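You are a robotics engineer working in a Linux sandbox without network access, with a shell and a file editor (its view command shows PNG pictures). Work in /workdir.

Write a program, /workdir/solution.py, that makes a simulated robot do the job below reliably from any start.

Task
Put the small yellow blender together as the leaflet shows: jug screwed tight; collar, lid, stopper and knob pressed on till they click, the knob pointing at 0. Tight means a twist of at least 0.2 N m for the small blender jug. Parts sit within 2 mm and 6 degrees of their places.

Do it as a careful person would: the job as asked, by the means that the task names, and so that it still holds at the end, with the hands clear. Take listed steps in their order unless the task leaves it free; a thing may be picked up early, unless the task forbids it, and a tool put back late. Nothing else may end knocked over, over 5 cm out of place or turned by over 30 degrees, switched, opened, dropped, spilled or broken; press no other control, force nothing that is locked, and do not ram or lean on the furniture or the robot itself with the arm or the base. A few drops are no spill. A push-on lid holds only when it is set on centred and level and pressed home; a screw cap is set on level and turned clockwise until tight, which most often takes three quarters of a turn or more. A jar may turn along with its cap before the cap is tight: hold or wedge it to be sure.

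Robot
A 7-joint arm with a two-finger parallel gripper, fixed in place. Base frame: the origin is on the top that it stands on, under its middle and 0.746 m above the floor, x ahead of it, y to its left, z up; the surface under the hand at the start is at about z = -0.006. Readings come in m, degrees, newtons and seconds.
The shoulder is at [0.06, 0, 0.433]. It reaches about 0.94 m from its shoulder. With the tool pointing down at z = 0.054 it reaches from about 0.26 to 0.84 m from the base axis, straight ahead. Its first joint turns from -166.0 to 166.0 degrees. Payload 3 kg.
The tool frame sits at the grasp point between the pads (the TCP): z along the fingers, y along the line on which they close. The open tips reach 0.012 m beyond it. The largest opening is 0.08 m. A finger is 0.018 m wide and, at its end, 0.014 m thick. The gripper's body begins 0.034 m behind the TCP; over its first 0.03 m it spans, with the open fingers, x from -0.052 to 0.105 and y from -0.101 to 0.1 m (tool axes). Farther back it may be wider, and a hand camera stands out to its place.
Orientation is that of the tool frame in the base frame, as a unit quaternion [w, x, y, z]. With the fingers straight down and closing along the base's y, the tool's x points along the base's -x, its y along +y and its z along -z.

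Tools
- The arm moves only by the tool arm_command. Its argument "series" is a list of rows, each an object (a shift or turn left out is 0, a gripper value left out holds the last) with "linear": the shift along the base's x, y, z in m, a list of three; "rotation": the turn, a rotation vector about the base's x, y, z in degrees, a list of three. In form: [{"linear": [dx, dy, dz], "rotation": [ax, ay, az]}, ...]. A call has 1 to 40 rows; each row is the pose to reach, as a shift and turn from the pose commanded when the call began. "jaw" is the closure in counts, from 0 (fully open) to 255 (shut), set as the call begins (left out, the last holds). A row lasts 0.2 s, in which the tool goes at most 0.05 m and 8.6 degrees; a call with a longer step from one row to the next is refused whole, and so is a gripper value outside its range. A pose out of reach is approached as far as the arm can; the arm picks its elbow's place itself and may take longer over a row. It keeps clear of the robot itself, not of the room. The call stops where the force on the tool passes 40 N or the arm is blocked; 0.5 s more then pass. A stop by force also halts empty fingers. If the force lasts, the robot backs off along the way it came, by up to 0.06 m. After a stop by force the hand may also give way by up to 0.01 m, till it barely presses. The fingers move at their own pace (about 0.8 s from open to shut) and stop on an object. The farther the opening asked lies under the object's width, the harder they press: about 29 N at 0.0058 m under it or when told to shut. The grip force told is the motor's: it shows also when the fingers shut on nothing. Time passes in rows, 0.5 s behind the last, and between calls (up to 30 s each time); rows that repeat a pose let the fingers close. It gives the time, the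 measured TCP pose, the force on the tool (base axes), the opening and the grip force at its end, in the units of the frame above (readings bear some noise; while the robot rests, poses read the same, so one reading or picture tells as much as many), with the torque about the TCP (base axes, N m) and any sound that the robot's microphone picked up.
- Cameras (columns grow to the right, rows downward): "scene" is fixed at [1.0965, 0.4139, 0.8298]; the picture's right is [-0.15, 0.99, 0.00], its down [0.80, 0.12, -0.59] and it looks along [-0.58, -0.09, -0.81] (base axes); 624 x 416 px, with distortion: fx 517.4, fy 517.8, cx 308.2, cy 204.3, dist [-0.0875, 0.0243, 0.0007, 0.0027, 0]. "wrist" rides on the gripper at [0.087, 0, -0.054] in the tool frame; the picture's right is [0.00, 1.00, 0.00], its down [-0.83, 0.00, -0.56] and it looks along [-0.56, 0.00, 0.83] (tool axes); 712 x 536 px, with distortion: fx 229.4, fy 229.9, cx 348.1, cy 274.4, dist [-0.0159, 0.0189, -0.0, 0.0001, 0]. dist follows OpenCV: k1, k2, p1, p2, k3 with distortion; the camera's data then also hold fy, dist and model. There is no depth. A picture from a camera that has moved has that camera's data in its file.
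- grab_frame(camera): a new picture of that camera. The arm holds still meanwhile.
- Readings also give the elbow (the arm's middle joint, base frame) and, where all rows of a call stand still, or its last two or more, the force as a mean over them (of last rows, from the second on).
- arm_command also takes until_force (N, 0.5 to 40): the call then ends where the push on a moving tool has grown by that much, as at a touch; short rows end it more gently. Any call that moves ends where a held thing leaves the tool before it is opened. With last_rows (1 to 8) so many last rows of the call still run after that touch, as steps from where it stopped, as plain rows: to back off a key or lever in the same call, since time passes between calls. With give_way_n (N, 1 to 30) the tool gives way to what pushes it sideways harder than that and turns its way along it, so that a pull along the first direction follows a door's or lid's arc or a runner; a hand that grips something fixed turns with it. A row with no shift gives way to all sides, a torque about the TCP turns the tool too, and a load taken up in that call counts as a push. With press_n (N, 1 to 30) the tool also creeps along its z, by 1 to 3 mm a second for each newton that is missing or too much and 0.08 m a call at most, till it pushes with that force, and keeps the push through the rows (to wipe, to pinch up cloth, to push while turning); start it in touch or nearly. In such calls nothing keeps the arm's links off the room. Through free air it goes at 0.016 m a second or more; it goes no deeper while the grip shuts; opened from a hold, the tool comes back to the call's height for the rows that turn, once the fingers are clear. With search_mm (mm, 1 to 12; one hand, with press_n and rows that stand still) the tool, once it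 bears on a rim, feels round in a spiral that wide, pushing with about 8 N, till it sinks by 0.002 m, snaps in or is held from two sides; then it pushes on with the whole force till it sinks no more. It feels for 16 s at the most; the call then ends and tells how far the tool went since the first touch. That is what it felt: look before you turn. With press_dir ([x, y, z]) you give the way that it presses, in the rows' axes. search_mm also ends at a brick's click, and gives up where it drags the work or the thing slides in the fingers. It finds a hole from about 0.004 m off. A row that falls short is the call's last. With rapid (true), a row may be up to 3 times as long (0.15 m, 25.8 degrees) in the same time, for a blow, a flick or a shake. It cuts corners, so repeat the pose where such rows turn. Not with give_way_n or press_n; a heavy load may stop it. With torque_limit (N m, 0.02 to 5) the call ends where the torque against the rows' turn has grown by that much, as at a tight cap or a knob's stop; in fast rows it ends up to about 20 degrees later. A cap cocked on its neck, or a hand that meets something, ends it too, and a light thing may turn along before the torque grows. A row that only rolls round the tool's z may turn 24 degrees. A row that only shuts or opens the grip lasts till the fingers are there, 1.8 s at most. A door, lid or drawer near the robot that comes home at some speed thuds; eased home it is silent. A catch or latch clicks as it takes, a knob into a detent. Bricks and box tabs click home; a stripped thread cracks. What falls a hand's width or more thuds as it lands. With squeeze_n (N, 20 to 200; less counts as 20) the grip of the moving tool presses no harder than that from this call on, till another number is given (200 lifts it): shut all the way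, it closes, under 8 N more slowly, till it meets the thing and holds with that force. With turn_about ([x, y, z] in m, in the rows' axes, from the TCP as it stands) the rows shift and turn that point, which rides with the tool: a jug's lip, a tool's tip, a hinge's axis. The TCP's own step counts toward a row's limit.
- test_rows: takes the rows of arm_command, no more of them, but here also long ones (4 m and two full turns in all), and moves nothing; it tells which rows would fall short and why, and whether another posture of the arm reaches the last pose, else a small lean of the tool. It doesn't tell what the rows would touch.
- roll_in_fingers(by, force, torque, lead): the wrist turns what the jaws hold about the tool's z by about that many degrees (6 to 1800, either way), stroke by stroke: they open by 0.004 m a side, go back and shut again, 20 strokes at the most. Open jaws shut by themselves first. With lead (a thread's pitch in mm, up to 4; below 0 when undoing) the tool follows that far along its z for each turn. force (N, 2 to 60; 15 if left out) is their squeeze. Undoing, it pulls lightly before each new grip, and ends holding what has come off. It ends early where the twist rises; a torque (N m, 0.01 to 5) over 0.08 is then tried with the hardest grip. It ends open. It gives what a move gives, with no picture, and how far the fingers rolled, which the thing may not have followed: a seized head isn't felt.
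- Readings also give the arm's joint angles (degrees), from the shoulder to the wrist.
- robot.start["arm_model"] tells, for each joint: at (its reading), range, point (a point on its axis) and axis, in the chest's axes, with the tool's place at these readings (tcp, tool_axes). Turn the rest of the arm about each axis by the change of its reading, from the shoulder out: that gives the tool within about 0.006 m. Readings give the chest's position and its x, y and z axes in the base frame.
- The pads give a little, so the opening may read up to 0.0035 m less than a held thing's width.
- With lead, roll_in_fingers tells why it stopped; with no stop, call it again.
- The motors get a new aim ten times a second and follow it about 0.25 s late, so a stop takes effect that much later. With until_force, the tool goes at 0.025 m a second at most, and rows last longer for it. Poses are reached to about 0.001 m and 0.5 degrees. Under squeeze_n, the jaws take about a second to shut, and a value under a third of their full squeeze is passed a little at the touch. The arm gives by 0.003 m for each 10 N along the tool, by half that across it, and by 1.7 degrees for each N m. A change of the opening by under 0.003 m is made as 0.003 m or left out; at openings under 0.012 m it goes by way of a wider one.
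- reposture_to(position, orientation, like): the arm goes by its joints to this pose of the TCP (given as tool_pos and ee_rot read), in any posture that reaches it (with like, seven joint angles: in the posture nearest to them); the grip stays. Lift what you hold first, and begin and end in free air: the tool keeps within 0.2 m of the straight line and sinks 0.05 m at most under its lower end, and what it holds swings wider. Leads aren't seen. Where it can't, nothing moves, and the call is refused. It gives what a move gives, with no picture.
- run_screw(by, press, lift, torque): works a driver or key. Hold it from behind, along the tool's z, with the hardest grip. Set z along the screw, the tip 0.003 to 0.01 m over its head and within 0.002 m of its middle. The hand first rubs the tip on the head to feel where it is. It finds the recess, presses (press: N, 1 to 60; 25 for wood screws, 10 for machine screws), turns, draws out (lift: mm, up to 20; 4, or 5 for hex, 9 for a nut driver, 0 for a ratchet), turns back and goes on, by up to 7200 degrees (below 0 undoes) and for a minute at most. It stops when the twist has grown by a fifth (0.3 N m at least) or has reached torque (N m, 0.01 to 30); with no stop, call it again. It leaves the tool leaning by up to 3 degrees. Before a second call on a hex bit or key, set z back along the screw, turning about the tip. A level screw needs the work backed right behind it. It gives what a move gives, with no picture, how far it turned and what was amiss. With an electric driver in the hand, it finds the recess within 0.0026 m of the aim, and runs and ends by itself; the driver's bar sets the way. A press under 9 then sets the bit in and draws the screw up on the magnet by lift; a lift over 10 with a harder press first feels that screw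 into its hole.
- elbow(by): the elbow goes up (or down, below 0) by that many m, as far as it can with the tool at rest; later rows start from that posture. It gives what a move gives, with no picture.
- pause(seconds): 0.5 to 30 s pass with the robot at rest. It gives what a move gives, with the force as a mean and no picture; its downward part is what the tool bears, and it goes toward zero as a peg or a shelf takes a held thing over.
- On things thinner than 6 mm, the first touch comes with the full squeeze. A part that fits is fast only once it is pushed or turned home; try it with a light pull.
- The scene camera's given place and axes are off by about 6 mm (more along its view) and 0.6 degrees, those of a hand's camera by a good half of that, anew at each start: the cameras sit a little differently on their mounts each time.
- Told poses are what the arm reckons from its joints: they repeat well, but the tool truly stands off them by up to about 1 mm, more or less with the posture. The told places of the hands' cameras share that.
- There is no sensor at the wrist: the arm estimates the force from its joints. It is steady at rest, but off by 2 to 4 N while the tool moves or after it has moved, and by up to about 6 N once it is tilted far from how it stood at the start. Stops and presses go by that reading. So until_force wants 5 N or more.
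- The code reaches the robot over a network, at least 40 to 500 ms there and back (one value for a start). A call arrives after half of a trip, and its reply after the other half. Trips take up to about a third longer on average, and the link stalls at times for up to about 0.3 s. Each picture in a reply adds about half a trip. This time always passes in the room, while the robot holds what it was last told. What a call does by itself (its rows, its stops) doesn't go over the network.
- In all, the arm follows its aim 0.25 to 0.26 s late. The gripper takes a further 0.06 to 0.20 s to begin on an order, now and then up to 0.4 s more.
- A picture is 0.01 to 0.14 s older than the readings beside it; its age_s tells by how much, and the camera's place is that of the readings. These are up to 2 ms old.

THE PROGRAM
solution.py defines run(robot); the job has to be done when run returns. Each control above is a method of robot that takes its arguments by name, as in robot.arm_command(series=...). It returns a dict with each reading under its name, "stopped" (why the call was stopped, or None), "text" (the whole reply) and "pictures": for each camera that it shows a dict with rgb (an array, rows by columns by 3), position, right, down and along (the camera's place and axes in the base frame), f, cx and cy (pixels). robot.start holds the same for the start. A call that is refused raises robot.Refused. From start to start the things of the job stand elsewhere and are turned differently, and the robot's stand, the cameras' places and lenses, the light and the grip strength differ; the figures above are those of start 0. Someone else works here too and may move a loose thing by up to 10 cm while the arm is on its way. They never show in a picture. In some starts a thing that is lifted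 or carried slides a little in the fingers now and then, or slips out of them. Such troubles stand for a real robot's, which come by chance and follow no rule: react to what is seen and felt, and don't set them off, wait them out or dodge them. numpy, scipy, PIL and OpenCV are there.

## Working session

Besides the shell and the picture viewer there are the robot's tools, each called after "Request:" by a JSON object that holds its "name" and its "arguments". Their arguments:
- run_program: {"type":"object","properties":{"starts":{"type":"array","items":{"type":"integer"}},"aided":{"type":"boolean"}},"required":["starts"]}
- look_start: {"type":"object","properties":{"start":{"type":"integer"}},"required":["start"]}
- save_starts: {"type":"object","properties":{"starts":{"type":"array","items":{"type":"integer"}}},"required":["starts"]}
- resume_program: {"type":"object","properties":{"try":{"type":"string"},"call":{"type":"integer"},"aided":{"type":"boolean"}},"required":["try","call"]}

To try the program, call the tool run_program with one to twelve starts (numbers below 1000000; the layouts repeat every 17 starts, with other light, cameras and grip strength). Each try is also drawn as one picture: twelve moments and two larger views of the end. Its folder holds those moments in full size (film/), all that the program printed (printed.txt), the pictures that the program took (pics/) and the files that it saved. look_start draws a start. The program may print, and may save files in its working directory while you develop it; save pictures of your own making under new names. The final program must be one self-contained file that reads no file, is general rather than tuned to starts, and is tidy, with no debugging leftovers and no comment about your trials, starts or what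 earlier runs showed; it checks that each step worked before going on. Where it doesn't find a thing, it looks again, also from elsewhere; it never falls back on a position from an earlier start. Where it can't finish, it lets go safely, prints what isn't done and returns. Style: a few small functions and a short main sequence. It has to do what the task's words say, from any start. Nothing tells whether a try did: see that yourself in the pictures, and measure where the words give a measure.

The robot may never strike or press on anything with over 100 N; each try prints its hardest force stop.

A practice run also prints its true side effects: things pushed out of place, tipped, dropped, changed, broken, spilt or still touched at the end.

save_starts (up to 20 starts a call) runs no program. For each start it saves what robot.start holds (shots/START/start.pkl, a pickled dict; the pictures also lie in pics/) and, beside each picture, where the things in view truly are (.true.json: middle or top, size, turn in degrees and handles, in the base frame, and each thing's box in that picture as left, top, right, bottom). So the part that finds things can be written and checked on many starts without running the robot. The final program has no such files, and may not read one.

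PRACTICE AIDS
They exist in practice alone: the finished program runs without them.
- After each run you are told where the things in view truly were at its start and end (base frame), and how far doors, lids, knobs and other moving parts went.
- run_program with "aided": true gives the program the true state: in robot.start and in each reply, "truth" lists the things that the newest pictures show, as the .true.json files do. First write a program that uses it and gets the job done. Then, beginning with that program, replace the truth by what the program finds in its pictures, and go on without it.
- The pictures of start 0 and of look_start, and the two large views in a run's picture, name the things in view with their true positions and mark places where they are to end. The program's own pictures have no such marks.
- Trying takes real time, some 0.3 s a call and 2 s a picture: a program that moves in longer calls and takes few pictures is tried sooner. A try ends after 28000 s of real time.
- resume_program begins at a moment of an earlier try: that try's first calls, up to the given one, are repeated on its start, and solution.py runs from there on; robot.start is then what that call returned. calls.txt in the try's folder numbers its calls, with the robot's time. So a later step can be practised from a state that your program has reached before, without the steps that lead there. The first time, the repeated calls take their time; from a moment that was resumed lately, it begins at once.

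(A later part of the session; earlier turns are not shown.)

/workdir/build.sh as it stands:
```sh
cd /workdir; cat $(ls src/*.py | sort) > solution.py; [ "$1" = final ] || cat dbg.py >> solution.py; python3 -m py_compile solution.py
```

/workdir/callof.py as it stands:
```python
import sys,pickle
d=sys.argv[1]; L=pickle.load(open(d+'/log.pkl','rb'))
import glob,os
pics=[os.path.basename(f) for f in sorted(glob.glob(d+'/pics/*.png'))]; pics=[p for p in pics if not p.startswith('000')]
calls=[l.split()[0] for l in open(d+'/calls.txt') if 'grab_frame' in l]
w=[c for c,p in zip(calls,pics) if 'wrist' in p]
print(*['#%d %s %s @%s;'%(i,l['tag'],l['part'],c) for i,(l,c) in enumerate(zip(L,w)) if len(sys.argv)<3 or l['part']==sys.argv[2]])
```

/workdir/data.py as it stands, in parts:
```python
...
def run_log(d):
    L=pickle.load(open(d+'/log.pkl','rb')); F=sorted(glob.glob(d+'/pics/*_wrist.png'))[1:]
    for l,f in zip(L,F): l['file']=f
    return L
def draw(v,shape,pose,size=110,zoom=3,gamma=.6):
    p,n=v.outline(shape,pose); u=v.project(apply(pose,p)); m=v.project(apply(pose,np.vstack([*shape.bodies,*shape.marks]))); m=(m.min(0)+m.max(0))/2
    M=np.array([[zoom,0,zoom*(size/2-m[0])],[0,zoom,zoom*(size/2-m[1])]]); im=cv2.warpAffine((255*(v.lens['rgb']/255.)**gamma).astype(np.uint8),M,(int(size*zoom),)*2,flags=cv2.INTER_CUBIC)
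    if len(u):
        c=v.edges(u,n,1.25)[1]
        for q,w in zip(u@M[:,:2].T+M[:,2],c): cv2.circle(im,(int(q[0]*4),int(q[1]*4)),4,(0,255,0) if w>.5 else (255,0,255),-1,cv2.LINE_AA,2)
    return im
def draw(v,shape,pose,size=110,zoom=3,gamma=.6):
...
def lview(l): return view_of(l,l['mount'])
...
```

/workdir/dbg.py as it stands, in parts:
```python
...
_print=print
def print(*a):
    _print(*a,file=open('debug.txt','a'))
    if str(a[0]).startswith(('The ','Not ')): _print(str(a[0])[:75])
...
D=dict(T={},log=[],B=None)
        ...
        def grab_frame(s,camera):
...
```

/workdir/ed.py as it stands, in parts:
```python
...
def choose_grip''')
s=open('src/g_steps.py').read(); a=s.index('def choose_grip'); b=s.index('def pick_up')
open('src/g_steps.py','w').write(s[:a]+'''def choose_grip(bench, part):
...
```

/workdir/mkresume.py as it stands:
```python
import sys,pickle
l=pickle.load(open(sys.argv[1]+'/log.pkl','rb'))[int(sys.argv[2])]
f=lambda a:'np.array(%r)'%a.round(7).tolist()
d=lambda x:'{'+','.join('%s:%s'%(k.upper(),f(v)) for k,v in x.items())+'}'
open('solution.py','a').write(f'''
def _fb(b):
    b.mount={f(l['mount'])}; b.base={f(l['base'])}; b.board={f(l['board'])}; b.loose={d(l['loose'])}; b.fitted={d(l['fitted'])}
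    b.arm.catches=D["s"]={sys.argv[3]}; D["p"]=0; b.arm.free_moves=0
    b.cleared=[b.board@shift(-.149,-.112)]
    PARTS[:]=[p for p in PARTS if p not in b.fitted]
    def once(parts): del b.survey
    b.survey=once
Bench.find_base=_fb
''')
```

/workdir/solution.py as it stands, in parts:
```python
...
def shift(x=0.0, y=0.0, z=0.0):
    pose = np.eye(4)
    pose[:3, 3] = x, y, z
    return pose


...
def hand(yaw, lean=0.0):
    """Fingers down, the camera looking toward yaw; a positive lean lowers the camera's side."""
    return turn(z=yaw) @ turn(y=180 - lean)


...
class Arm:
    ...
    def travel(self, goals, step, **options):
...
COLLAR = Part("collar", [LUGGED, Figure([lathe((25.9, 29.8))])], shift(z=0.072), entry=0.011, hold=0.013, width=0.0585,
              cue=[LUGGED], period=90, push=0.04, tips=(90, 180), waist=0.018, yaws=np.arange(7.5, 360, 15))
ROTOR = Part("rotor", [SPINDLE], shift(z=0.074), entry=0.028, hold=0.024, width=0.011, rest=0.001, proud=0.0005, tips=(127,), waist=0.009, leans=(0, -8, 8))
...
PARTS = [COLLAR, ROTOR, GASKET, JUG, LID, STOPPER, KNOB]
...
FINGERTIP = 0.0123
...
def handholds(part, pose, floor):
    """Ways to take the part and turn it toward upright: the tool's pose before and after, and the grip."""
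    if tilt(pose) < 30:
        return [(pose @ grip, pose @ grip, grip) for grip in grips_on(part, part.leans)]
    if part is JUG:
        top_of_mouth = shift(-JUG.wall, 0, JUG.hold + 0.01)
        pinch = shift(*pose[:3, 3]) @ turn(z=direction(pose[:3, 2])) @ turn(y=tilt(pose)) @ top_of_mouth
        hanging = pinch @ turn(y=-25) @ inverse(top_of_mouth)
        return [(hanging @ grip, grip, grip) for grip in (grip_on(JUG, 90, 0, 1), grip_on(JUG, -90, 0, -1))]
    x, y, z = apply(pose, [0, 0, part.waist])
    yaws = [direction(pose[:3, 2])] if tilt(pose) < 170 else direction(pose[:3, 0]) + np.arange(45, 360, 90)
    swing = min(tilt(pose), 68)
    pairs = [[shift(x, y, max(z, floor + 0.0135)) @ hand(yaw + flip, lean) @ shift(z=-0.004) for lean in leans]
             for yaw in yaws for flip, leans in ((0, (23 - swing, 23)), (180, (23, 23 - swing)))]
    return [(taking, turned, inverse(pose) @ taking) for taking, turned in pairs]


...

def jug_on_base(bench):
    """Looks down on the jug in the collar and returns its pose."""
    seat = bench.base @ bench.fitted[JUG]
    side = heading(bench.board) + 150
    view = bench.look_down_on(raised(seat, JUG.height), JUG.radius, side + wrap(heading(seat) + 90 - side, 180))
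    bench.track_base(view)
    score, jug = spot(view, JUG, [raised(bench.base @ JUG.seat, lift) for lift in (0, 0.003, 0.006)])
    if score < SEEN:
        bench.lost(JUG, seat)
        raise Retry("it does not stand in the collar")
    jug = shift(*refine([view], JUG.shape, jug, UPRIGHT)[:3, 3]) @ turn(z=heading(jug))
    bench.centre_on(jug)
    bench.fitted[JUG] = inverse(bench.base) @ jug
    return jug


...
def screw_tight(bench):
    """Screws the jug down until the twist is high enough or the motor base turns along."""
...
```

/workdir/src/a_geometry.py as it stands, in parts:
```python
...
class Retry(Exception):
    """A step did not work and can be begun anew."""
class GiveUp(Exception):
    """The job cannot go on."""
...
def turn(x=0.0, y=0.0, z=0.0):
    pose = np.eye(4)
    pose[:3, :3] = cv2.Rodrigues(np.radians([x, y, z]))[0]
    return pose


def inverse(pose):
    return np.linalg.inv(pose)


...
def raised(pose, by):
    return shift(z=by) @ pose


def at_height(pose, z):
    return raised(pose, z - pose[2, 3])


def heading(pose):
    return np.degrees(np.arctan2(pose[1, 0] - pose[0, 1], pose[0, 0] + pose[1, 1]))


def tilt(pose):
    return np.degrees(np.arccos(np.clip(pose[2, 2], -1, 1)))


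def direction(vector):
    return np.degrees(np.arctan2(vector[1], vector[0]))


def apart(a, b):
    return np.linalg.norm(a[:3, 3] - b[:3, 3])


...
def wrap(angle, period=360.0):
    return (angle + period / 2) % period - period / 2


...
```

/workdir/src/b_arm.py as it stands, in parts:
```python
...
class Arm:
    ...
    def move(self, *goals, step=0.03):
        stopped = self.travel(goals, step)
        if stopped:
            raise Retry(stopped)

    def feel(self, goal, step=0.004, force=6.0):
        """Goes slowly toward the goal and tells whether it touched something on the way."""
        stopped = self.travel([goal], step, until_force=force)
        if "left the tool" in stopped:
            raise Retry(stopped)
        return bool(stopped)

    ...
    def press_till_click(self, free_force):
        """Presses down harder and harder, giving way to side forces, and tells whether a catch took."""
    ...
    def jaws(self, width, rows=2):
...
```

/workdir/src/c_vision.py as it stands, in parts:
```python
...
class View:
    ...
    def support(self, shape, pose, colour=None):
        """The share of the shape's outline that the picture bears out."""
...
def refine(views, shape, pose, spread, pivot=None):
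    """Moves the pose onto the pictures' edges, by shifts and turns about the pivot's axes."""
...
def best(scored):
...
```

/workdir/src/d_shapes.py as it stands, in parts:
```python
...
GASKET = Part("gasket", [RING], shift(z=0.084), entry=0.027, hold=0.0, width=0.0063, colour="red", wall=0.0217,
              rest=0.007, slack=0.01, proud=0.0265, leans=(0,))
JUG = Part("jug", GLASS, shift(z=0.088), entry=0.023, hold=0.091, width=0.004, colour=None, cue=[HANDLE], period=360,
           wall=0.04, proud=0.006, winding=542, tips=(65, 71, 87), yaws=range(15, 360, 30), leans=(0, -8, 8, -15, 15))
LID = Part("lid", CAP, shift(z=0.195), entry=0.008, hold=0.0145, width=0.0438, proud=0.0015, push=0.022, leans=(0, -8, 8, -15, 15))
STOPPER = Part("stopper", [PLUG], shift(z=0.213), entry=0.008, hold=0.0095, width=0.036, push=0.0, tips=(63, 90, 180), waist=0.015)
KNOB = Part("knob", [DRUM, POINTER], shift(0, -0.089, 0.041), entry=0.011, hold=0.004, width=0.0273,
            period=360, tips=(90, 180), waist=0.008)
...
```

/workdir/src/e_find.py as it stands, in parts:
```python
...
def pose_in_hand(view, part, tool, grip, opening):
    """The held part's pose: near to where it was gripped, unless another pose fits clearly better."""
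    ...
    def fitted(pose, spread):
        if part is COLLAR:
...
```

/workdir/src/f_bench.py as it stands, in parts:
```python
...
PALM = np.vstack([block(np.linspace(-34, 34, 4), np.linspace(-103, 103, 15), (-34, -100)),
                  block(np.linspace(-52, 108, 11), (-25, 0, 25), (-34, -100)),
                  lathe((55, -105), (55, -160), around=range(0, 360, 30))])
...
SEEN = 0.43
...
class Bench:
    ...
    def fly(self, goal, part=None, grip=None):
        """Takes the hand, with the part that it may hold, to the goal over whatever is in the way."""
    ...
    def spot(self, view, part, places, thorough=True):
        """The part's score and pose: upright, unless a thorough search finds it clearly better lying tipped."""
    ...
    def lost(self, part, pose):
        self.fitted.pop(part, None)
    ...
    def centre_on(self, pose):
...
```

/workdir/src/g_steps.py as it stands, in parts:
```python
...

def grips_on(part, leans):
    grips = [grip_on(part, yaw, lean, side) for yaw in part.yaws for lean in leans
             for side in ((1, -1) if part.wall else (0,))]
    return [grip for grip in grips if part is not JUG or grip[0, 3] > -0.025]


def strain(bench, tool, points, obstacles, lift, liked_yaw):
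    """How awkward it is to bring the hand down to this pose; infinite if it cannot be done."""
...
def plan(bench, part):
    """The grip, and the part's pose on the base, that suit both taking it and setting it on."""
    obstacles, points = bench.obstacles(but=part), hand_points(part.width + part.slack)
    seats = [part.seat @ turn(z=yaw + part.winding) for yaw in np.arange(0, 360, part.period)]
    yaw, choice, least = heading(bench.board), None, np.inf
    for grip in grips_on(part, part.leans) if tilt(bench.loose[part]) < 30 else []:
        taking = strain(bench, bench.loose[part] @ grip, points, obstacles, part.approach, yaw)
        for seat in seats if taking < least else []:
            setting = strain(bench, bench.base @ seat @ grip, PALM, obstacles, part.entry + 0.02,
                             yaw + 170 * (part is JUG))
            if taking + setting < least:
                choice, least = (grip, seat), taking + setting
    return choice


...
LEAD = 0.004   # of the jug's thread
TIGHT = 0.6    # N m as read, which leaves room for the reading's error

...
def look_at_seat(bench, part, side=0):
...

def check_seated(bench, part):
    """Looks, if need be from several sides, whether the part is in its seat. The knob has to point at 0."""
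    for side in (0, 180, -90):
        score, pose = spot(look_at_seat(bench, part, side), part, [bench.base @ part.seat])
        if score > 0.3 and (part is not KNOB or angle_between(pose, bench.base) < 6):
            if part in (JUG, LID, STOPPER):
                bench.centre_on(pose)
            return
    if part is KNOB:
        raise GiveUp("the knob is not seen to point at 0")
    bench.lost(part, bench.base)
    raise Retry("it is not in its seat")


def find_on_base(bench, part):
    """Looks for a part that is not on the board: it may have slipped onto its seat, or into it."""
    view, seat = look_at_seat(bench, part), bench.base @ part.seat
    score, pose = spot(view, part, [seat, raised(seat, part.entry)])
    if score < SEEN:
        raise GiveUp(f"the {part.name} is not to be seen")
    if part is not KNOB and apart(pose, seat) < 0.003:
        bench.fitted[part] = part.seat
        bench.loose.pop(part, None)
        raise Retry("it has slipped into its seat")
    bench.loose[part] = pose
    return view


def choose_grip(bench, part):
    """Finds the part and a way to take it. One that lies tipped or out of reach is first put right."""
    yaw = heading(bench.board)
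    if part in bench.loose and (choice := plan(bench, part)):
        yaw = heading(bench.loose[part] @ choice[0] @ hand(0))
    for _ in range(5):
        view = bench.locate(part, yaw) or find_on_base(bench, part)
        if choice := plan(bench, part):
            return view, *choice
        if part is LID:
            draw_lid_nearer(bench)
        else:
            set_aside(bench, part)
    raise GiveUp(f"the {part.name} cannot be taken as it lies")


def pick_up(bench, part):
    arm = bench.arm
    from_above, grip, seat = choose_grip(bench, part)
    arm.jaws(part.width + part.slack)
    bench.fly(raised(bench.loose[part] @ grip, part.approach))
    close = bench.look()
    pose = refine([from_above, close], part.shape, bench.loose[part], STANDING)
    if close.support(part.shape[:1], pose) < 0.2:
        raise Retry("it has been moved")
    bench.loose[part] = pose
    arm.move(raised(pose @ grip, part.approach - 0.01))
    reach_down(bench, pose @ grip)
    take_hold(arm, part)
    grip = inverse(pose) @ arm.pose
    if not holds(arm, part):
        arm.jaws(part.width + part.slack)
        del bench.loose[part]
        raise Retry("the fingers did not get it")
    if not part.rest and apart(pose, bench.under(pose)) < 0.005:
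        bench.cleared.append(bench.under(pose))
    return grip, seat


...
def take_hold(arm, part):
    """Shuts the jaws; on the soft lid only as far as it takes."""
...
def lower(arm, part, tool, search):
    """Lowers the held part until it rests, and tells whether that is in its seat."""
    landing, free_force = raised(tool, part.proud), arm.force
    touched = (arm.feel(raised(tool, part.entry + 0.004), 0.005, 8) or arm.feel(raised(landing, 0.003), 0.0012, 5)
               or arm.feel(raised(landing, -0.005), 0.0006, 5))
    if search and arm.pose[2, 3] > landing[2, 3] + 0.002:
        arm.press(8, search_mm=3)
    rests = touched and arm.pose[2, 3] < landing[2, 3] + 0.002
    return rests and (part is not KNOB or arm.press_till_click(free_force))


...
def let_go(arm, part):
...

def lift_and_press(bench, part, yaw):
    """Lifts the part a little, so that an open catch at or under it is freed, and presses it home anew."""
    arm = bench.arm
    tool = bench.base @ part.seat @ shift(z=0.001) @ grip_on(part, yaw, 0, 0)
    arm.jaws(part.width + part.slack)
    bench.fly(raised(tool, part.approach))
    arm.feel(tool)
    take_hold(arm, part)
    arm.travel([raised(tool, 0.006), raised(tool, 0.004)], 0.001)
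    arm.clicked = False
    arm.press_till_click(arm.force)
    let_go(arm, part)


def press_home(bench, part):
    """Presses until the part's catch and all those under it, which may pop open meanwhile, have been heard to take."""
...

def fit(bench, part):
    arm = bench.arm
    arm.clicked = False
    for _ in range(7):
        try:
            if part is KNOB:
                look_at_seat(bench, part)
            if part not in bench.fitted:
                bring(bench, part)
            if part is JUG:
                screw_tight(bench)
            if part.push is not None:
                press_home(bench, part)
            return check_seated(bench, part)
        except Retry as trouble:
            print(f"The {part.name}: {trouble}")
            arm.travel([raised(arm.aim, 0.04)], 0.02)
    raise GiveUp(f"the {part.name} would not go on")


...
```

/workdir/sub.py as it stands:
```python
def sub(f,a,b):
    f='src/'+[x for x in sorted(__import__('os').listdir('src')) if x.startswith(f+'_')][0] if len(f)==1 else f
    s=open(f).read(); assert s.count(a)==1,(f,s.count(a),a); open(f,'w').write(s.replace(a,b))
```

```bash
cd /workdir && cat > e1.py <<'E'
from sub import sub
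s=open('src/g_steps.py').read()
a=s.index('def check_seated'); b=s.index('def choose_grip')
s=s[:a]+'''def check_seated(bench, part):
    """Looks, if need be from several sides, whether the part is in its seat, and returns its pose there."""
    for side in (0, 180, -90):
        view = look_at_seat(bench, part, side)
        score, pose = spot(view, part, [bench.base @ part.seat])
        if score > 0.3 and apart(pose, bench.base @ part.seat) < 0.012:
            if part in (JUG, LID, STOPPER):
                bench.centre_on(pose)
            return pose
    bench.lost(part, bench.base)
    raise Retry("it is not in its seat")


def find_on_base(bench, part):
    """Looks for a part that is not on the board: it may have slipped onto its seat, or into it."""
    view, seat = look_at_seat(bench, part), bench.base @ part.seat
    score, pose = best(spot(view, part, [raised(seat, lift)]) for lift in np.linspace(0, part.entry, 4))
    if score < SEEN:
        raise GiveUp(f"the {part.name} is not to be seen")
    if apart(pose, seat) < 0.008 and apart(at_height(pose, seat[2, 3]), seat) < 0.003:
        bench.fitted[part] = part.seat
        bench.loose.pop(part, None)
        raise Retry("it has slipped into its seat")
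    bench.loose[part] = pose
    return view


'''+s[b:]
open('src/g_steps.py','w').write(s)
sub('g','''    landing, free_force = raised(tool, part.proud), arm.force
''','''    landing = raised(tool, part.proud)
''')
sub('g','''    rests = touched and arm.pose[2, 3] < landing[2, 3] + 0.002
    return rests and (part is not KNOB or arm.press_till_click(free_force))
''','''    return touched and arm.pose[2, 3] < landing[2, 3] + 0.002
''')
sub('g','TIGHT = 0.6 ','TIGHT = 0.7 ')
sub('g','''def fit(bench, part):''','''def point_and_press(bench):
    """The knob is fast once it clicks, so it is first turned on its pin until it is seen to point at 0."""
    arm, obstacles = bench.arm, bench.obstacles()
    grip = min(grips_on(KNOB), key=lambda grip: strain(bench, bench.base @ KNOB.seat @ grip, PALM, obstacles,
                                                       KNOB.approach, heading(bench.base) + 90))
    for _ in range(12):
        knob = raised(check_seated(bench, KNOB), 0.001)
        off = wrap(heading(knob) - heading(bench.base))
        if arm.clicked:
            break
        before, after = (knob @ turn(z=sign * np.clip(off / 2, -12, 12) - off) @ grip for sign in (1, -1))
        free_force = grip_at(bench, KNOB, before)
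        arm.move(after)
        if abs(off) < 3:
            arm.press_till_click(free_force)
        let_go(arm, KNOB)
    if not arm.clicked or abs(off) > 6:
        raise GiveUp("the knob has not clicked on with its pointer at 0")


def fit(bench, part):''')
sub('g','''            if part.push is not None:
                press_home(bench, part)
            return check_seated(bench, part)''','''            elif part is KNOB:
                point_and_press(bench)
            elif part.push is not None:
                press_home(bench, part)
            check_seated(bench, part)
            return''')
sub('g','''    arm.jaws(part.width + part.slack)
    bench.fly(raised(tool, part.approach))
    arm.feel(tool)
    take_hold(arm, part)
    arm.travel''','''    grip_at(bench, part, tool)
    arm.travel''')
sub('g','''def lift_and_press(''','''def grip_at(bench, part, tool):
    """Takes hold of a part in its seat, and returns the force as read before the fingers shut."""
    arm = bench.arm
    arm.jaws(part.width + part.slack)
    bench.fly(raised(tool, part.approach))
    arm.feel(tool)
    free_force = arm.force
    take_hold(arm, part)
    return free_force


def lift_and_press(''')
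s=open('src/g_steps.py').read()
s=s.replace('grips_on(part, part.leans)','grips_on(part)').replace('def grips_on(part, leans)','def grips_on(part)').replace('for lean in leans\n             for side','for lean in part.leans\n             for side')
open('src/g_steps.py','w').write(s)
E
python3 e1.py; grep -n "grips_on" src/g_steps.py; bash build.sh;  python3 mkresume.py runs/058_start107 38 3
```

```text
14:def grips_on(part):
38:    for grip in grips_on(part) if tilt(bench.loose[part]) < 30 else []:
82:        return [(pose @ grip, pose @ grip, grip) for grip in grips_on(part)]
412:    grip = min(grips_on(KNOB), key=lambda grip: strain(bench, bench.base @ KNOB.seat @ grip, PALM, obstacles,
```

Request:
{"name": "resume_program", "arguments": {"try": "058_start107", "call": 214}}

```text
start 107: the program ran to its end; ended at 551 s after 48 calls; force stops 0; side effects: none; picture: runs/063_start107/film.png
truly, at the start (base frame, m): yellow motor base middle [0.436, 0.35, 0.048], turned 46.0 degrees; steel rotor middle [0.32, 0.114, 0.026], turned 46.0 degrees; rubber gasket middle [0.269, 0.234, 0.016], turned 46.0 degrees; screw collar middle [0.39, 0.186, 0.022], turned 58.0 degrees; small blender jug middle [0.535, 0.492, 0.064], turned 66.0 degrees; small jug lid middle [0.651, 0.587, 0.02], turned 46.0 degrees; white stopper middle [0.678, 0.464, 0.018], turned 46.0 degrees; speed knob middle [0.609, 0.392, 0.015], turned 96.0 degrees; small blender leaflet middle [0.207, 0.547, 0.13], turned 59.0 degrees
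truly, at the end (base frame, m): yellow motor base middle [0.435, 0.35, 0.048], turned 46.0 degrees; steel rotor middle [0.414, 0.37, 0.099], turned 41.0 degrees; rubber gasket middle [0.415, 0.37, 0.093], turned 47.0 degrees; screw collar middle [0.414, 0.37, 0.094], turned 46.0 degrees; small blender jug middle [0.401, 0.355, 0.152], turned 48.0 degrees; small jug lid middle [0.414, 0.37, 0.215], turned 46.0 degrees; white stopper middle [0.414, 0.37, 0.231], turned 52.0 degrees; speed knob middle [0.478, 0.308, 0.056], turned 48.0 degrees; blue drying board middle [0.451, 0.336, 0.006], turned 46.0 degrees
catches 4 pops 0
```

```bash
cd /workdir && cut -c1-100 runs/063*/debug.txt | sed 's/  */ /g'
```

```text
 spot [472 #1] knob 0.73 [ 149.37 -125.87 0. ] 0
[483 #2] KNOB yaw 138 lean 21 open 0.0270 F 40 dz -0.1
 in hand [-0.02 0.19 -0.23] [ 0. 0. -0.41] 0.027 0.94 0.94
 touch h 60.5 short 3.9 [0.1 0.2]
 inspect 0.77 [-0.16 0.48 8.01] base [-1.01 -1.06 -0.09]
 inspect 0.79 [-0.46 1.02 -1.89] base [-1.47 -1.06 0.1 ]
 press 7 h 60.9 [0.3 0.8 7.1] 
 press 11 h 60.9 [ 0.9 1.8 11.3] 
 heard snap t 535.5 rows 5 ['press_n']
 press 15 h 59.8 [ 0.2 1.6 14.5] 
 inspect 0.80 [-0.01 -0.55 1.83] base [-1.32 -0.99 -0.1 ]
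 inspect 0.80 [-0.08 -0.52 1.35] base [-1.33 -1.03 -0.17]
```

```bash
cd /workdir && bash build.sh
```

```text
(no output)
```

Request:
{"name": "run_program", "arguments": {"starts": [112,113,114,115,116,117,118,119,120,121,122,123]}}

```text
start 112: the program ran to its end; ended at 550 s after 269 calls; force stops 0; side effects: none; picture: runs/064_start112/film.png
truly, at the start (base frame, m): yellow motor base middle [0.497, 0.294, 0.046], turned 39.0 degrees; steel rotor middle [0.353, 0.075, 0.024], turned 39.0 degrees; rubber gasket middle [0.317, 0.199, 0.013], turned 39.0 degrees; screw collar middle [0.431, 0.137, 0.02], turned 51.0 degrees; small blender jug middle [0.613, 0.422, 0.062], turned 59.0 degrees; small jug lid middle [0.741, 0.502, 0.018], turned 39.0 degrees; white stopper middle [0.752, 0.377, 0.016], turned 39.0 degrees; speed knob middle [0.674, 0.314, 0.013], turned 89.0 degrees; small blender leaflet middle [0.313, 0.535, 0.127], turned 46.0 degrees
truly, at the end (base frame, m): yellow motor base middle [0.497, 0.295, 0.046], turned 38.0 degrees; steel rotor middle [0.479, 0.318, 0.097], turned 20.0 degrees; rubber gasket middle [0.48, 0.317, 0.09], turned 38.0 degrees; screw collar middle [0.479, 0.317, 0.092], turned -54.0 degrees; small blender jug middle [0.463, 0.305, 0.15], turned 37.0 degrees; small jug lid middle [0.479, 0.317, 0.213], turned 33.0 degrees; white stopper middle [0.479, 0.317, 0.228], turned 27.0 degrees; speed knob middle [0.534, 0.248, 0.054], turned 39.0 degrees; blue drying board middle [0.51, 0.278, 0.004], turned 39.0 degrees
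The rotor: stopped in row 5: the held thing left the tool; the commanded po
The lid: stopped in row 9: the held thing left the tool; the commanded pose
catches 4 pops 1

start 113: the program ran to its end; ended at 618 s after 264 calls; force stops 0; side effects: none; picture: runs/064_start113/film.png
truly, at the start (base frame, m): yellow motor base middle [0.532, 0.242, 0.043], turned 29.0 degrees; steel rotor middle [0.354, 0.048, 0.02], turned 29.0 degrees; rubber gasket middle [0.339, 0.177, 0.01], turned 29.0 degrees; screw collar middle [0.441, 0.097, 0.016], turned 41.0 degrees; small blender jug middle [0.668, 0.349, 0.059], turned 49.0 degrees; small jug lid middle [0.807, 0.406, 0.014], turned 29.0 degrees; white stopper middle [0.797, 0.281, 0.013], turned 29.0 degrees; speed knob middle [0.71, 0.232, 0.01], turned 79.0 degrees; small blender leaflet middle [0.382, 0.466, 0.124], turned 32.0 degrees
truly, at the end (base frame, m): yellow motor base middle [0.531, 0.239, 0.043], turned 27.0 degrees; steel rotor middle [0.517, 0.265, 0.093], turned 26.0 degrees; rubber gasket middle [0.517, 0.264, 0.087], turned 25.0 degrees; screw collar middle [0.517, 0.264, 0.088], turned 26.0 degrees; small blender jug middle [0.499, 0.254, 0.146], turned 29.0 degrees; small jug lid middle [0.517, 0.264, 0.209], turned 28.0 degrees; white stopper middle [0.517, 0.264, 0.225], turned 16.0 degrees; speed knob middle [0.558, 0.186, 0.05], turned 29.0 degrees; blue drying board middle [0.543, 0.223, 0.001], turned 29.0 degrees; small blender leaflet middle [0.382, 0.466, 0.124], turned 32.0 degrees
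The lid: it slipped out of the fingers
catches 4 pops 1

start 114: the program ran to its end; ended at 593 s after 256 calls; force stops 0; side effects: none; picture: runs/064_start114/film.png
truly, at the start (base frame, m): yellow motor base middle [0.42, 0.381, 0.043], turned 50.0 degrees; steel rotor middle [0.321, 0.137, 0.021], turned 50.0 degrees; rubber gasket middle [0.261, 0.253, 0.011], turned 50.0 degrees; screw collar middle [0.385, 0.214, 0.017], turned 62.0 degrees; small blender jug middle [0.509, 0.529, 0.059], turned 70.0 degrees; small jug lid middle [0.619, 0.632, 0.015], turned 50.0 degrees; white stopper middle [0.654, 0.51, 0.013], turned 50.0 degrees; speed knob middle [0.59, 0.434, 0.01], turned 100.0 degrees; small blender leaflet middle [0.214, 0.594, 0.125], turned 54.0 degrees; blue drying board middle [0.436, 0.367, 0.001], turned 50.0 degrees
truly, at the end (base frame, m): yellow motor base middle [0.418, 0.378, 0.043], turned 47.0 degrees; steel rotor middle [0.396, 0.399, 0.094], turned 50.0 degrees; rubber gasket middle [0.397, 0.398, 0.088], turned 43.0 degrees; screw collar middle [0.397, 0.398, 0.089], turned 45.0 degrees; small blender jug middle [0.384, 0.383, 0.147], turned 49.0 degrees; small jug lid middle [0.397, 0.398, 0.21], turned 55.0 degrees; white stopper middle [0.397, 0.398, 0.226], turned 21.0 degrees; speed knob middle [0.462, 0.338, 0.051], turned 46.0 degrees; blue drying board middle [0.436, 0.367, 0.001], turned 50.0 degrees
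catches 4 pops 2

start 115: the program ran to its end; ended at 574 s after 253 calls; force stops 0; side effects: none; picture: runs/064_start115/film.png
truly, at the start (base frame, m): yellow motor base middle [0.362, 0.429, 0.046], turned 59.0 degrees; steel rotor middle [0.303, 0.173, 0.024], turned 59.0 degrees; rubber gasket middle [0.226, 0.278, 0.014], turned 59.0 degrees; screw collar middle [0.355, 0.259, 0.02], turned 71.0 degrees; small blender jug middle [0.427, 0.59, 0.062], turned 79.0 degrees; small jug lid middle [0.519, 0.708, 0.018], turned 59.0 degrees; white stopper middle [0.573, 0.594, 0.016], turned 59.0 degrees; speed knob middle [0.522, 0.509, 0.013], turned 109.0 degrees; small blender leaflet middle [0.087, 0.581, 0.128], turned 59.0 degrees; blue drying board middle [0.38, 0.419, 0.004], turned 59.0 degrees
truly, at the end (base frame, m): yellow motor base middle [0.362, 0.429, 0.046], turned 58.0 degrees; steel rotor middle [0.338, 0.444, 0.097], turned 55.0 degrees; rubber gasket middle [0.338, 0.443, 0.091], turned 58.0 degrees; screw collar middle [0.338, 0.444, 0.092], turned 57.0 degrees; small blender jug middle [0.328, 0.426, 0.15], turned 61.0 degrees; small jug lid middle [0.338, 0.444, 0.213], turned 56.0 degrees; white stopper middle [0.338, 0.444, 0.229], turned 58.0 degrees; speed knob middle [0.413, 0.397, 0.054], turned 59.0 degrees; blue drying board middle [0.38, 0.419, 0.004], turned 59.0 degrees
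The stopper: stopped in row 7: the held thing left the tool; the commanded 
catches 4 pops 2

start 116: the program ran to its end; ended at 557 s after 265 calls; force stops 0; side effects: none; picture: runs/064_start116/film.png
truly, at the start (base frame, m): yellow motor base middle [0.535, 0.23, 0.044], turned 33.0 degrees; steel rotor middle [0.369, 0.026, 0.022], turned 33.0 degrees; rubber gasket middle [0.346, 0.153, 0.011], turned 33.0 degrees; screw collar middle [0.453, 0.08, 0.018], turned 45.0 degrees; small blender jug middle [0.663, 0.346, 0.06], turned 53.0 degrees; small jug lid middle [0.798, 0.412, 0.016], turned 33.0 degrees; white stopper middle [0.796, 0.286, 0.014], turned 33.0 degrees; speed knob middle [0.713, 0.231, 0.011], turned 83.0 degrees
truly, at the end (base frame, m): yellow motor base middle [0.534, 0.23, 0.044], turned 32.0 degrees; steel rotor middle [0.518, 0.255, 0.095], turned 33.0 degrees; rubber gasket middle [0.518, 0.254, 0.088], turned 30.0 degrees; screw collar middle [0.518, 0.254, 0.09], turned 30.0 degrees; small blender jug middle [0.501, 0.244, 0.148], turned 31.0 degrees; small jug lid middle [0.518, 0.254, 0.211], turned 54.0 degrees; white stopper middle [0.518, 0.254, 0.226], turned 25.0 degrees; speed knob middle [0.566, 0.179, 0.052], turned 36.0 degrees; blue drying board middle [0.546, 0.212, 0.002], turned 33.0 degrees
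catches 4 pops 1

start 117: the program ran to its end; ended at 578 s after 251 calls; force stops 0; side effects: none; picture: runs/064_start117/film.png
truly, at the start (base frame, m): yellow motor base middle [0.48, 0.294, 0.042], turned 41.0 degrees; steel rotor middle [0.344, 0.069, 0.02], turned 41.0 degrees; rubber gasket middle [0.304, 0.193, 0.01], turned 41.0 degrees; screw collar middle [0.42, 0.135, 0.016], turned 53.0 degrees; small blender jug middle [0.591, 0.427, 0.058], turned 61.0 degrees; small jug lid middle [0.716, 0.511, 0.014], turned 41.0 degrees; white stopper middle [0.732, 0.386, 0.012], turned 41.0 degrees; speed knob middle [0.656, 0.32, 0.009], turned 91.0 degrees; small blender leaflet middle [0.249, 0.485, 0.123], turned 39.0 degrees
truly, at the end (base frame, m): yellow motor base middle [0.479, 0.294, 0.042], turned 40.0 degrees; steel rotor middle [0.461, 0.317, 0.093], turned 31.0 degrees; rubber gasket middle [0.462, 0.317, 0.087], turned 41.0 degrees; screw collar middle [0.461, 0.317, 0.088], turned 38.0 degrees; small blender jug middle [0.445, 0.304, 0.146], turned 38.0 degrees; small jug lid middle [0.461, 0.317, 0.209], turned 32.0 degrees; white stopper middle [0.461, 0.317, 0.225], turned 26.0 degrees; speed knob middle [0.517, 0.248, 0.05], turned 37.0 degrees; blue drying board middle [0.494, 0.279, 0.0], turned 41.0 degrees
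The collar: stopped in row 4: the held thing left the tool; the commanded p
catches 4 pops 3

start 118: the program ran to its end; ended at 542 s after 254 calls; force stops 0; side effects: none; picture: runs/064_start118/film.png
truly, at the start (base frame, m): yellow motor base middle [0.488, 0.316, 0.046], turned 41.0 degrees; steel rotor middle [0.354, 0.09, 0.023], turned 41.0 degrees; rubber gasket middle [0.312, 0.214, 0.013], turned 41.0 degrees; screw collar middle [0.429, 0.157, 0.019], turned 53.0 degrees; small blender jug middle [0.598, 0.449, 0.062], turned 61.0 degrees; small jug lid middle [0.722, 0.535, 0.017], turned 41.0 degrees; white stopper middle [0.739, 0.41, 0.016], turned 41.0 degrees; speed knob middle [0.664, 0.343, 0.013], turned 91.0 degrees; small blender leaflet middle [0.3, 0.571, 0.127], turned 40.0 degrees
truly, at the end (base frame, m): yellow motor base middle [0.486, 0.315, 0.046], turned 37.0 degrees; steel rotor middle [0.469, 0.338, 0.096], turned 29.0 degrees; rubber gasket middle [0.469, 0.337, 0.09], turned 35.0 degrees; screw collar middle [0.469, 0.338, 0.091], turned 35.0 degrees; small blender jug middle [0.452, 0.325, 0.15], turned 38.0 degrees; small jug lid middle [0.469, 0.338, 0.212], turned 35.0 degrees; white stopper middle [0.469, 0.338, 0.228], turned 16.0 degrees; speed knob middle [0.522, 0.267, 0.053], turned 36.0 degrees; blue drying board middle [0.502, 0.301, 0.004], turned 41.0 degrees
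catches 4 pops 1

start 119: the program ran to its end; ended at 586 s after 271 calls; force stops 0; side effects: none; picture: runs/064_start119/film.png
truly, at the start (base frame, m): yellow motor base middle [0.469, 0.314, 0.045], turned 44.0 degrees; steel rotor middle [0.346, 0.082, 0.023], turned 44.0 degrees; rubber gasket middle [0.298, 0.202, 0.012], turned 44.0 degrees; screw collar middle [0.418, 0.151, 0.019], turned 56.0 degrees; small blender jug middle [0.572, 0.452, 0.061], turned 64.0 degrees; small jug lid middle [0.691, 0.544, 0.017], turned 44.0 degrees; white stopper middle [0.715, 0.42, 0.015], turned 44.0 degrees; speed knob middle [0.643, 0.35, 0.012], turned 94.0 degrees; blue drying board middle [0.483, 0.299, 0.003], turned 44.0 degrees; small blender leaflet middle [0.351, 0.554, 0.126], turned 47.0 degrees
truly, at the end (base frame, m): yellow motor base middle [0.468, 0.314, 0.045], turned 44.0 degrees; steel rotor middle [0.447, 0.336, 0.096], turned 36.0 degrees; rubber gasket middle [0.448, 0.334, 0.089], turned 43.0 degrees; screw collar middle [0.448, 0.335, 0.091], turned 41.0 degrees; small blender jug middle [0.433, 0.321, 0.149], turned 44.0 degrees; small jug lid middle [0.448, 0.335, 0.212], turned 43.0 degrees; white stopper middle [0.448, 0.335, 0.227], turned 25.0 degrees; speed knob middle [0.509, 0.27, 0.053], turned 44.0 degrees; blue drying board middle [0.483, 0.299, 0.003], turned 44.0 degrees; small blender leaflet middle [0.351, 0.554, 0.126], turned 47.0 degrees
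The rotor: stopped in row 6: the held thing left the tool; the commanded po
catches 4 pops 1

start 120: the program ran to its end; ended at 488 s after 242 calls; force stops 0; side effects: none; picture: runs/064_start120/film.png
truly, at the start (base frame, m): yellow motor base middle [0.457, 0.33, 0.046], turned 46.0 degrees; steel rotor middle [0.34, 0.095, 0.023], turned 46.0 degrees; rubber gasket middle [0.289, 0.215, 0.013], turned 46.0 degrees; screw collar middle [0.41, 0.166, 0.019], turned 58.0 degrees; small blender jug middle [0.557, 0.471, 0.062], turned 66.0 degrees; small jug lid middle [0.674, 0.565, 0.017], turned 46.0 degrees; white stopper middle [0.7, 0.442, 0.016], turned 46.0 degrees; speed knob middle [0.63, 0.37, 0.013], turned 96.0 degrees
truly, at the end (base frame, m): yellow motor base middle [0.454, 0.328, 0.046], turned 42.0 degrees; steel rotor middle [0.434, 0.351, 0.096], turned 40.0 degrees; rubber gasket middle [0.435, 0.35, 0.09], turned 41.0 degrees; screw collar middle [0.434, 0.35, 0.091], turned 40.0 degrees; small blender jug middle [0.419, 0.336, 0.15], turned 41.0 degrees; small jug lid middle [0.434, 0.35, 0.212], turned 42.0 degrees; white stopper middle [0.434, 0.35, 0.228], turned 26.0 degrees; speed knob middle [0.494, 0.284, 0.053], turned 43.0 degrees; blue drying board middle [0.472, 0.316, 0.004], turned 46.0 degrees; small blender leaflet middle [0.227, 0.507, 0.127], turned 47.0 degrees
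catches 4 pops 1

start 121: the program ran to its end; ended at 534 s after 265 calls; force stops 0; side effects: none; picture: runs/064_start121/film.png
truly, at the start (base frame, m): yellow motor base middle [0.545, 0.206, 0.046], turned 31.0 degrees; steel rotor middle [0.373, 0.008, 0.024], turned 31.0 degrees; rubber gasket middle [0.354, 0.136, 0.013], turned 31.0 degrees; screw collar middle [0.458, 0.059, 0.02], turned 43.0 degrees; small blender jug middle [0.678, 0.317, 0.062], turned 51.0 degrees; small jug lid middle [0.815, 0.378, 0.018], turned 31.0 degrees; white stopper middle [0.809, 0.252, 0.016], turned 31.0 degrees; speed knob middle [0.723, 0.201, 0.013], turned 81.0 degrees; small blender leaflet middle [0.455, 0.517, 0.127], turned 44.0 degrees
truly, at the end (base frame, m): yellow motor base middle [0.544, 0.206, 0.046], turned 30.0 degrees; steel rotor middle [0.53, 0.231, 0.097], turned 29.0 degrees; rubber gasket middle [0.53, 0.232, 0.09], turned -32.0 degrees; screw collar middle [0.53, 0.232, 0.092], turned 29.0 degrees; small blender jug middle [0.512, 0.221, 0.15], turned 31.0 degrees; small jug lid middle [0.53, 0.232, 0.213], turned 30.0 degrees; white stopper middle [0.53, 0.232, 0.228], turned 17.0 degrees; speed knob middle [0.574, 0.154, 0.054], turned 30.0 degrees; blue drying board middle [0.556, 0.188, 0.004], turned 31.0 degrees
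The gasket: stopped in row 17: the held thing left the tool; the commanded 
catches 4 pops 1

start 122: the program ran to its end; ended at 623 s after 259 calls; force stops 0; side effects: none; picture: runs/064_start122/film.png
truly, at the start (base frame, m): yellow motor base middle [0.478, 0.31, 0.051], turned 40.0 degrees; steel rotor middle [0.339, 0.087, 0.028], turned 40.0 degrees; rubber gasket middle [0.3, 0.211, 0.018], turned 40.0 degrees; screw collar middle [0.415, 0.151, 0.024], turned 52.0 degrees; small blender jug middle [0.591, 0.441, 0.067], turned 60.0 degrees; small jug lid middle [0.717, 0.523, 0.022], turned 40.0 degrees; white stopper middle [0.731, 0.398, 0.021], turned 40.0 degrees; speed knob middle [0.654, 0.333, 0.018], turned 90.0 degrees; small blender leaflet middle [0.264, 0.499, 0.132], turned 35.0 degrees
truly, at the end (base frame, m): yellow motor base middle [0.475, 0.305, 0.051], turned 36.0 degrees; steel rotor middle [0.458, 0.329, 0.101], turned 29.0 degrees; rubber gasket middle [0.458, 0.329, 0.095], turned 31.0 degrees; screw collar middle [0.458, 0.328, 0.096], turned 35.0 degrees; small blender jug middle [0.441, 0.316, 0.155], turned 37.0 degrees; small jug lid middle [0.458, 0.328, 0.217], turned 35.0 degrees; white stopper middle [0.458, 0.328, 0.233], turned 22.0 degrees; speed knob middle [0.51, 0.256, 0.058], turned 37.0 degrees; blue drying board middle [0.491, 0.294, 0.009], turned 40.0 degrees; small blender leaflet middle [0.264, 0.499, 0.132], turned 35.0 degrees
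catches 4 pops 2

start 123: the program ran to its end; ended at 683 s after 269 calls; force stops 0; side effects: none; picture: runs/064_start123/film.png
truly, at the start (base frame, m): yellow motor base middle [0.46, 0.324, 0.05], turned 42.0 degrees; steel rotor middle [0.33, 0.095, 0.028], turned 42.0 degrees; rubber gasket middle [0.286, 0.218, 0.017], turned 42.0 degrees; screw collar middle [0.404, 0.163, 0.024], turned 54.0 degrees; small blender jug middle [0.567, 0.459, 0.066], turned 62.0 degrees; small jug lid middle [0.69, 0.547, 0.022], turned 42.0 degrees; white stopper middle [0.709, 0.422, 0.02], turned 42.0 degrees; speed knob middle [0.635, 0.354, 0.017], turned 92.0 degrees; small blender leaflet middle [0.178, 0.491, 0.131], turned 25.0 degrees
truly, at the end (base frame, m): yellow motor base middle [0.46, 0.324, 0.05], turned 42.0 degrees; steel rotor middle [0.44, 0.346, 0.101], turned 41.0 degrees; rubber gasket middle [0.441, 0.345, 0.105], turned 45.0 degrees; screw collar middle [0.44, 0.345, 0.096], turned 42.0 degrees; small blender jug middle [0.401, 0.143, 0.066], turned 86.0 degrees; small jug lid middle [0.69, 0.547, 0.022], turned 42.0 degrees; white stopper middle [0.709, 0.422, 0.02], turned 42.0 degrees; speed knob middle [0.644, 0.313, 0.017], turned 125.0 degrees; blue drying board middle [0.474, 0.308, 0.008], turned 42.0 degrees; small blender leaflet middle [0.178, 0.491, 0.131], turned 25.0 degrees
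The jug: it did not go into its seat
The jug: it has been moved
The jug: it did not go into its seat
The jug: it did not go into its seat
The jug: it did not go into its seat
The jug: it did not go into its seat
The jug: it did not go into its seat
Not done: jug, lid, stopper, knob (the jug would not go on)
catches 1 pops 0
```

```bash
cd /workdir && sed -n '/GASKET/,$p' runs/064_start123/debug.txt | sed 's/  */ /g' | cut -c1-100 | head -12; python3 callof.py runs/064_start123 gasket; cat > t24.py <<'E'
from data import *
ims=[]
for s in (123,122):
  L=[l for l in run_log('runs/064_start%d'%s) if l['part']=='gasket']
  for g in L:
    v=lview(g)
    if g['tag']=='grip_as_seen': ims.append(draw(v,GASKET.shape,pose_in_hand(v,GASKET,g['tool'],g['grip'],.006),None,280))
    if g['tag']=='look_at_seat': ims.append(draw(v,GASKET.shape,spot(v,GASKET,[g['base']@GASKET.seat])[1],175,1.6))
cv2.imwrite('o.png',np.hstack(ims)[...,::-1])
E
python3 t24.py; for d in runs/058* runs/064*; do sed -n '/GASKET/,/JUG/p' $d/debug.txt | grep inspect | tail -1 | awk '{printf "%s ",$2}'; done
```

```text
[177 #20] GASKET yaw 0 lean 0 open 0.0063 F 28 dz -0.3
 in hand [ 0.11 -0.3 0.58] [-0. 0. 0.] 0.0063 0.99 0.99
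 touch h 122.0 short 3.5 [0.6 0.06]
 inspect 0.43 [ 6. -1.72 -23.58] base [0.18 0.11 0.05]
 spot [198 #23] jug 0.88 [190.17 4.55 0. ] 0
[215 #24] JUG yaw 6 lean 2 open 0.0036 F 28 dz 0.3
 in hand [ 0.28 -0.18 -0.22] [-0.2 -0.05 -0.39] 0.0036 0.81 0.80
 touch h 208.2 short 7.9 [ 0.35 -0.37]
 in hand [-0.01 0.19 0.2 ] [-0.22 -0.04 -0.16] 0.0036 0.80 0.81
 touch h 208.0 short 7.3 [-0.39 -0.07]
 in hand [ 0.11 -0.21 0.04] [-0.07 -0.17 -0.59] 0.0036 0.82 0.80
 touch h 207.9 short 7.3 [0. 0.25]
#19 locate gasket @74; #20 pick_up gasket @77; #21 grip_as_seen gasket @83; #22 look_at_seat gasket @90;
0.69 0.71 0.68 0.68 0.76 0.64 0.78 0.71 0.81 0.75 0.84 0.78 0.73 0.69 0.74 0.69 0.69 0.83 0.67 0.73 0.68 0.75 0.67 0.43 
```

View /workdir/o.png

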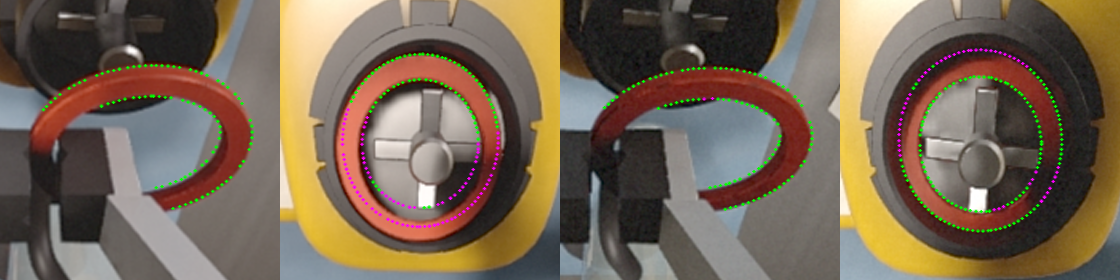

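```bash
cd /workdir && cat > e1.py <<'E'
from sub import sub
sub('g','''def jug_on_base(''','''def settle_gasket(bench):
    """A gasket that hangs on the collar's rim is nudged off it, by narrowing the jaws just over the rim."""
    arm = bench.arm
    for yaw in (0, 60, -60, 30, 90, -30):
        score, pose = spot(look_at_seat(bench, GASKET, yaw), GASKET, [bench.base @ GASKET.seat])
        if score > 0.55 and apart(pose, bench.base @ GASKET.seat) < 0.0025:
            return
        tool = bench.base @ COLLAR.seat @ shift(z=COLLAR.height + FINGERTIP + 0.001) @ hand(yaw)
        arm.jaws(0.08)
        bench.fly(raised(tool, 0.03))
        arm.feel(tool)
        arm.jaws(0.047)
        arm.jaws(0.08)
        arm.move(raised(tool, 0.03))


def jug_on_base(''')
sub('g','''            if part is JUG:
                screw_tight(bench)
''','''            if part is GASKET:
                settle_gasket(bench)
            elif part is JUG:
                screw_tight(bench)
''')
s=open('mkresume.py').read()
s=s.replace("if p not in b.fitted]","if p not in b.fitted or p.name in {sys.argv[4:]!r}]")
open('mkresume.py','w').write(s)
E
python3 e1.py; bash build.sh; python3 mkresume.py runs/064_start123 22 1 gasket; echo "PARTS[3:]=[]" >> solution.py; for s in runs/064*; do echo -n "${s: -3} "; sed -n '/KNOB/,$p' $s/debug.txt | grep inspect | sed 's/inspect//; s/base.*//; s/  */ /g' | tr '\n' ';'; echo; done
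```

```text
112  0.70 [-0.28 1.34 -1.36] ; 0.76 [-0.15 -0.33 0.39] ; 0.73 [-0.23 -0.35 0.44] ;
113  0.78 [-0.03 0.67 1.82] ; 0.84 [-0.01 -0.56 1.71] ; 0.86 [-0.12 -0.52 1.7 ] ;
114  0.65 [-0. 1.3 1.6] ; 0.84 [-0.24 -0.28 -1.48] ; 0.84 [-0.22 -0.29 -1.46] ;
115  0.70 [ 0.19 0.83 -0.81] ; 0.75 [-0.12 -0.38 0.76] ; 0.78 [-0.13 -0.39 0.82] ;
116  0.70 [-0.27 1.5 -3.17] ; 0.64 [-0.74 1.84 -0.4 ] ; 0.83 [ 0.05 -0.48 4.44] ; 0.84 [-0.01 -0.54 3.32] ;
117  0.83 [0.07 1.25 1.61] ; 0.81 [-0.04 -0.4 -1.73] ; 0.77 [-0.08 -0.62 -3.27] ;
118  0.60 [ 0. 0.59 -14.8 ] ; 0.63 [-0.26 1.08 0.56] ; 0.66 [-0.28 -0.35 -0.98] ; 0.68 [-0.17 -0.41 -0.54] ;
119  0.69 [ -0.25 1.25 -15.83] ; 0.75 [ 0.23 0.83 -0.3 ] ; 0.80 [ 0.04 -0.26 1.34] ; 0.78 [ 0.03 -0.34 1.71] ;
120  0.63 [ 0.39 0.54 -0.01] ; 0.69 [-0.09 -0.43 0.6 ] ; 0.70 [-0.08 -0.46 -0.01] ;
121  0.41 [ 0.08 1.15 -0.8 ] ; 0.59 [-0.12 -0.47 0.48] ; 0.59 [-0.08 -0.61 0.83] ;
122  0.79 [-0.05 0.6 0.99] ; 0.93 [-0.24 -0.42 0.53] ; 0.93 [-0.22 -0.44 0.94] ;
123 
```

Request:
{"name": "resume_program", "arguments": {"try": "064_start123", "call": 90}}

```text
start 123: the program ran to its end; ended at 291 s after 57 calls; force stops 0; side effects: none; picture: runs/065_start123/film.png
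truly, at the start (base frame, m): yellow motor base middle [0.46, 0.324, 0.05], turned 42.0 degrees; steel rotor middle [0.33, 0.095, 0.028], turned 42.0 degrees; rubber gasket middle [0.286, 0.218, 0.017], turned 42.0 degrees; screw collar middle [0.404, 0.163, 0.024], turned 54.0 degrees; small blender jug middle [0.567, 0.459, 0.066], turned 62.0 degrees; small jug lid middle [0.69, 0.547, 0.022], turned 42.0 degrees; white stopper middle [0.709, 0.422, 0.02], turned 42.0 degrees; speed knob middle [0.635, 0.354, 0.017], turned 92.0 degrees; small blender leaflet middle [0.178, 0.491, 0.131], turned 25.0 degrees
truly, at the end (base frame, m): yellow motor base middle [0.46, 0.324, 0.05], turned 42.0 degrees; steel rotor middle [0.44, 0.346, 0.101], turned 41.0 degrees; rubber gasket middle [0.44, 0.345, 0.105], turned 45.0 degrees; screw collar middle [0.44, 0.345, 0.096], turned 42.0 degrees; small blender jug middle [0.567, 0.459, 0.066], turned 62.0 degrees; small jug lid middle [0.69, 0.547, 0.022], turned 42.0 degrees; white stopper middle [0.709, 0.422, 0.02], turned 42.0 degrees; speed knob middle [0.635, 0.354, 0.017], turned 92.0 degrees; blue drying board middle [0.474, 0.308, 0.008], turned 42.0 degrees; small blender leaflet middle [0.178, 0.491, 0.131], turned 25.0 degrees
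catches 1 pops 0
```

```bash
cd /workdir && cut -c1-100 runs/065*/debug.txt | sed 's/  */ /g'
```

```text
 inspect 0.26 [ 4.57 2.1 -7. ] base [0.03 0.22 0.05]
 inspect 0.54 [-0.25 0.5 -0.63] base [-0.1 0.42 0.02]
```

```bash
cd /workdir && cat > t24.py <<'E'
from data import *
ims=[]
L=[l for l in run_log('runs/065_start123') if l['tag']=='look_at_seat']; V=[lview(g) for g in L]
seat=L[0]['base']@GASKET.seat
C=[(np.mean([v.support(GASKET.shape,p,'red') for v in V]),p) for p in [refine(V,GASKET.shape,raised(seat,.0105)@turn(z=a)@turn(y=t),np.array([.003,.003,.003,5,5,0])) for a in (0,90,180,270) for t in (8,18)]]
s,p=best(C); print(s,(inverse(seat)@p)[:3,3]*1e3,tilt(p),direction((inverse(seat)@p)[:3,2]))
for v in [V[i] for i in (0,2,4,7)]: ims.append(draw(v,GASKET.shape,p,175,1.6))
cv2.imwrite('o.png',np.hstack(ims)[...,::-1])
E
python3 t24.py
```

```text
0.71814024 [ 0.31 -0.49 11.  ] 15.953109682395775 137.72629924076568
```

View /workdir/o.png

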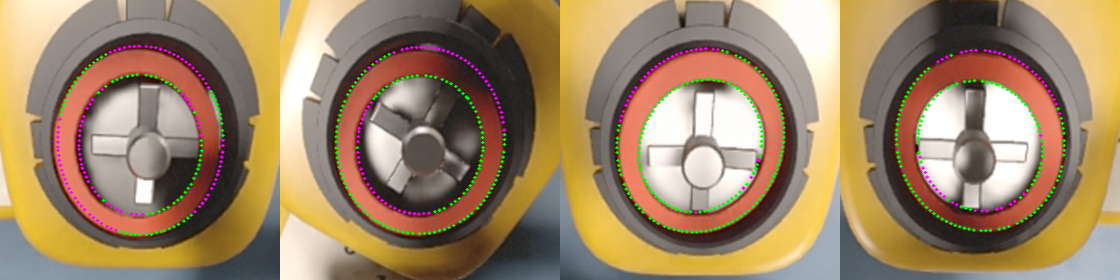

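```bash
cd /workdir && bash build.sh; python3 mkresume.py runs/064_start123 22 1 gasket; cat >> solution.py <<'E'
PARTS[3:]=[]
def fit(b,p):
    A=b.arm
    def s(tag):
        b.robot.grab_frame(camera='wrist'); g=D['T']['gasket']; r=D['T']['rotor']; _print(tag,g['foot_top_z'],g['tilt'],r['foot_top_z'],r['yaw'],r['tilt'],A.force,A.opening)
    s('start'); tool=b.base@ROTOR.seat@shift(z=.031+FINGERTIP)@hand(0)
    A.jaws(.02); b.fly(raised(tool,.03)); A.feel(tool); s('down'); A.jaws(0); s('shut')
    for a in (30,60,90,0):
        A.travel([tool@turn(z=-a)],.01); s(a)
    A.jaws(.02); s('open')
E
```

```text
(no output)
```

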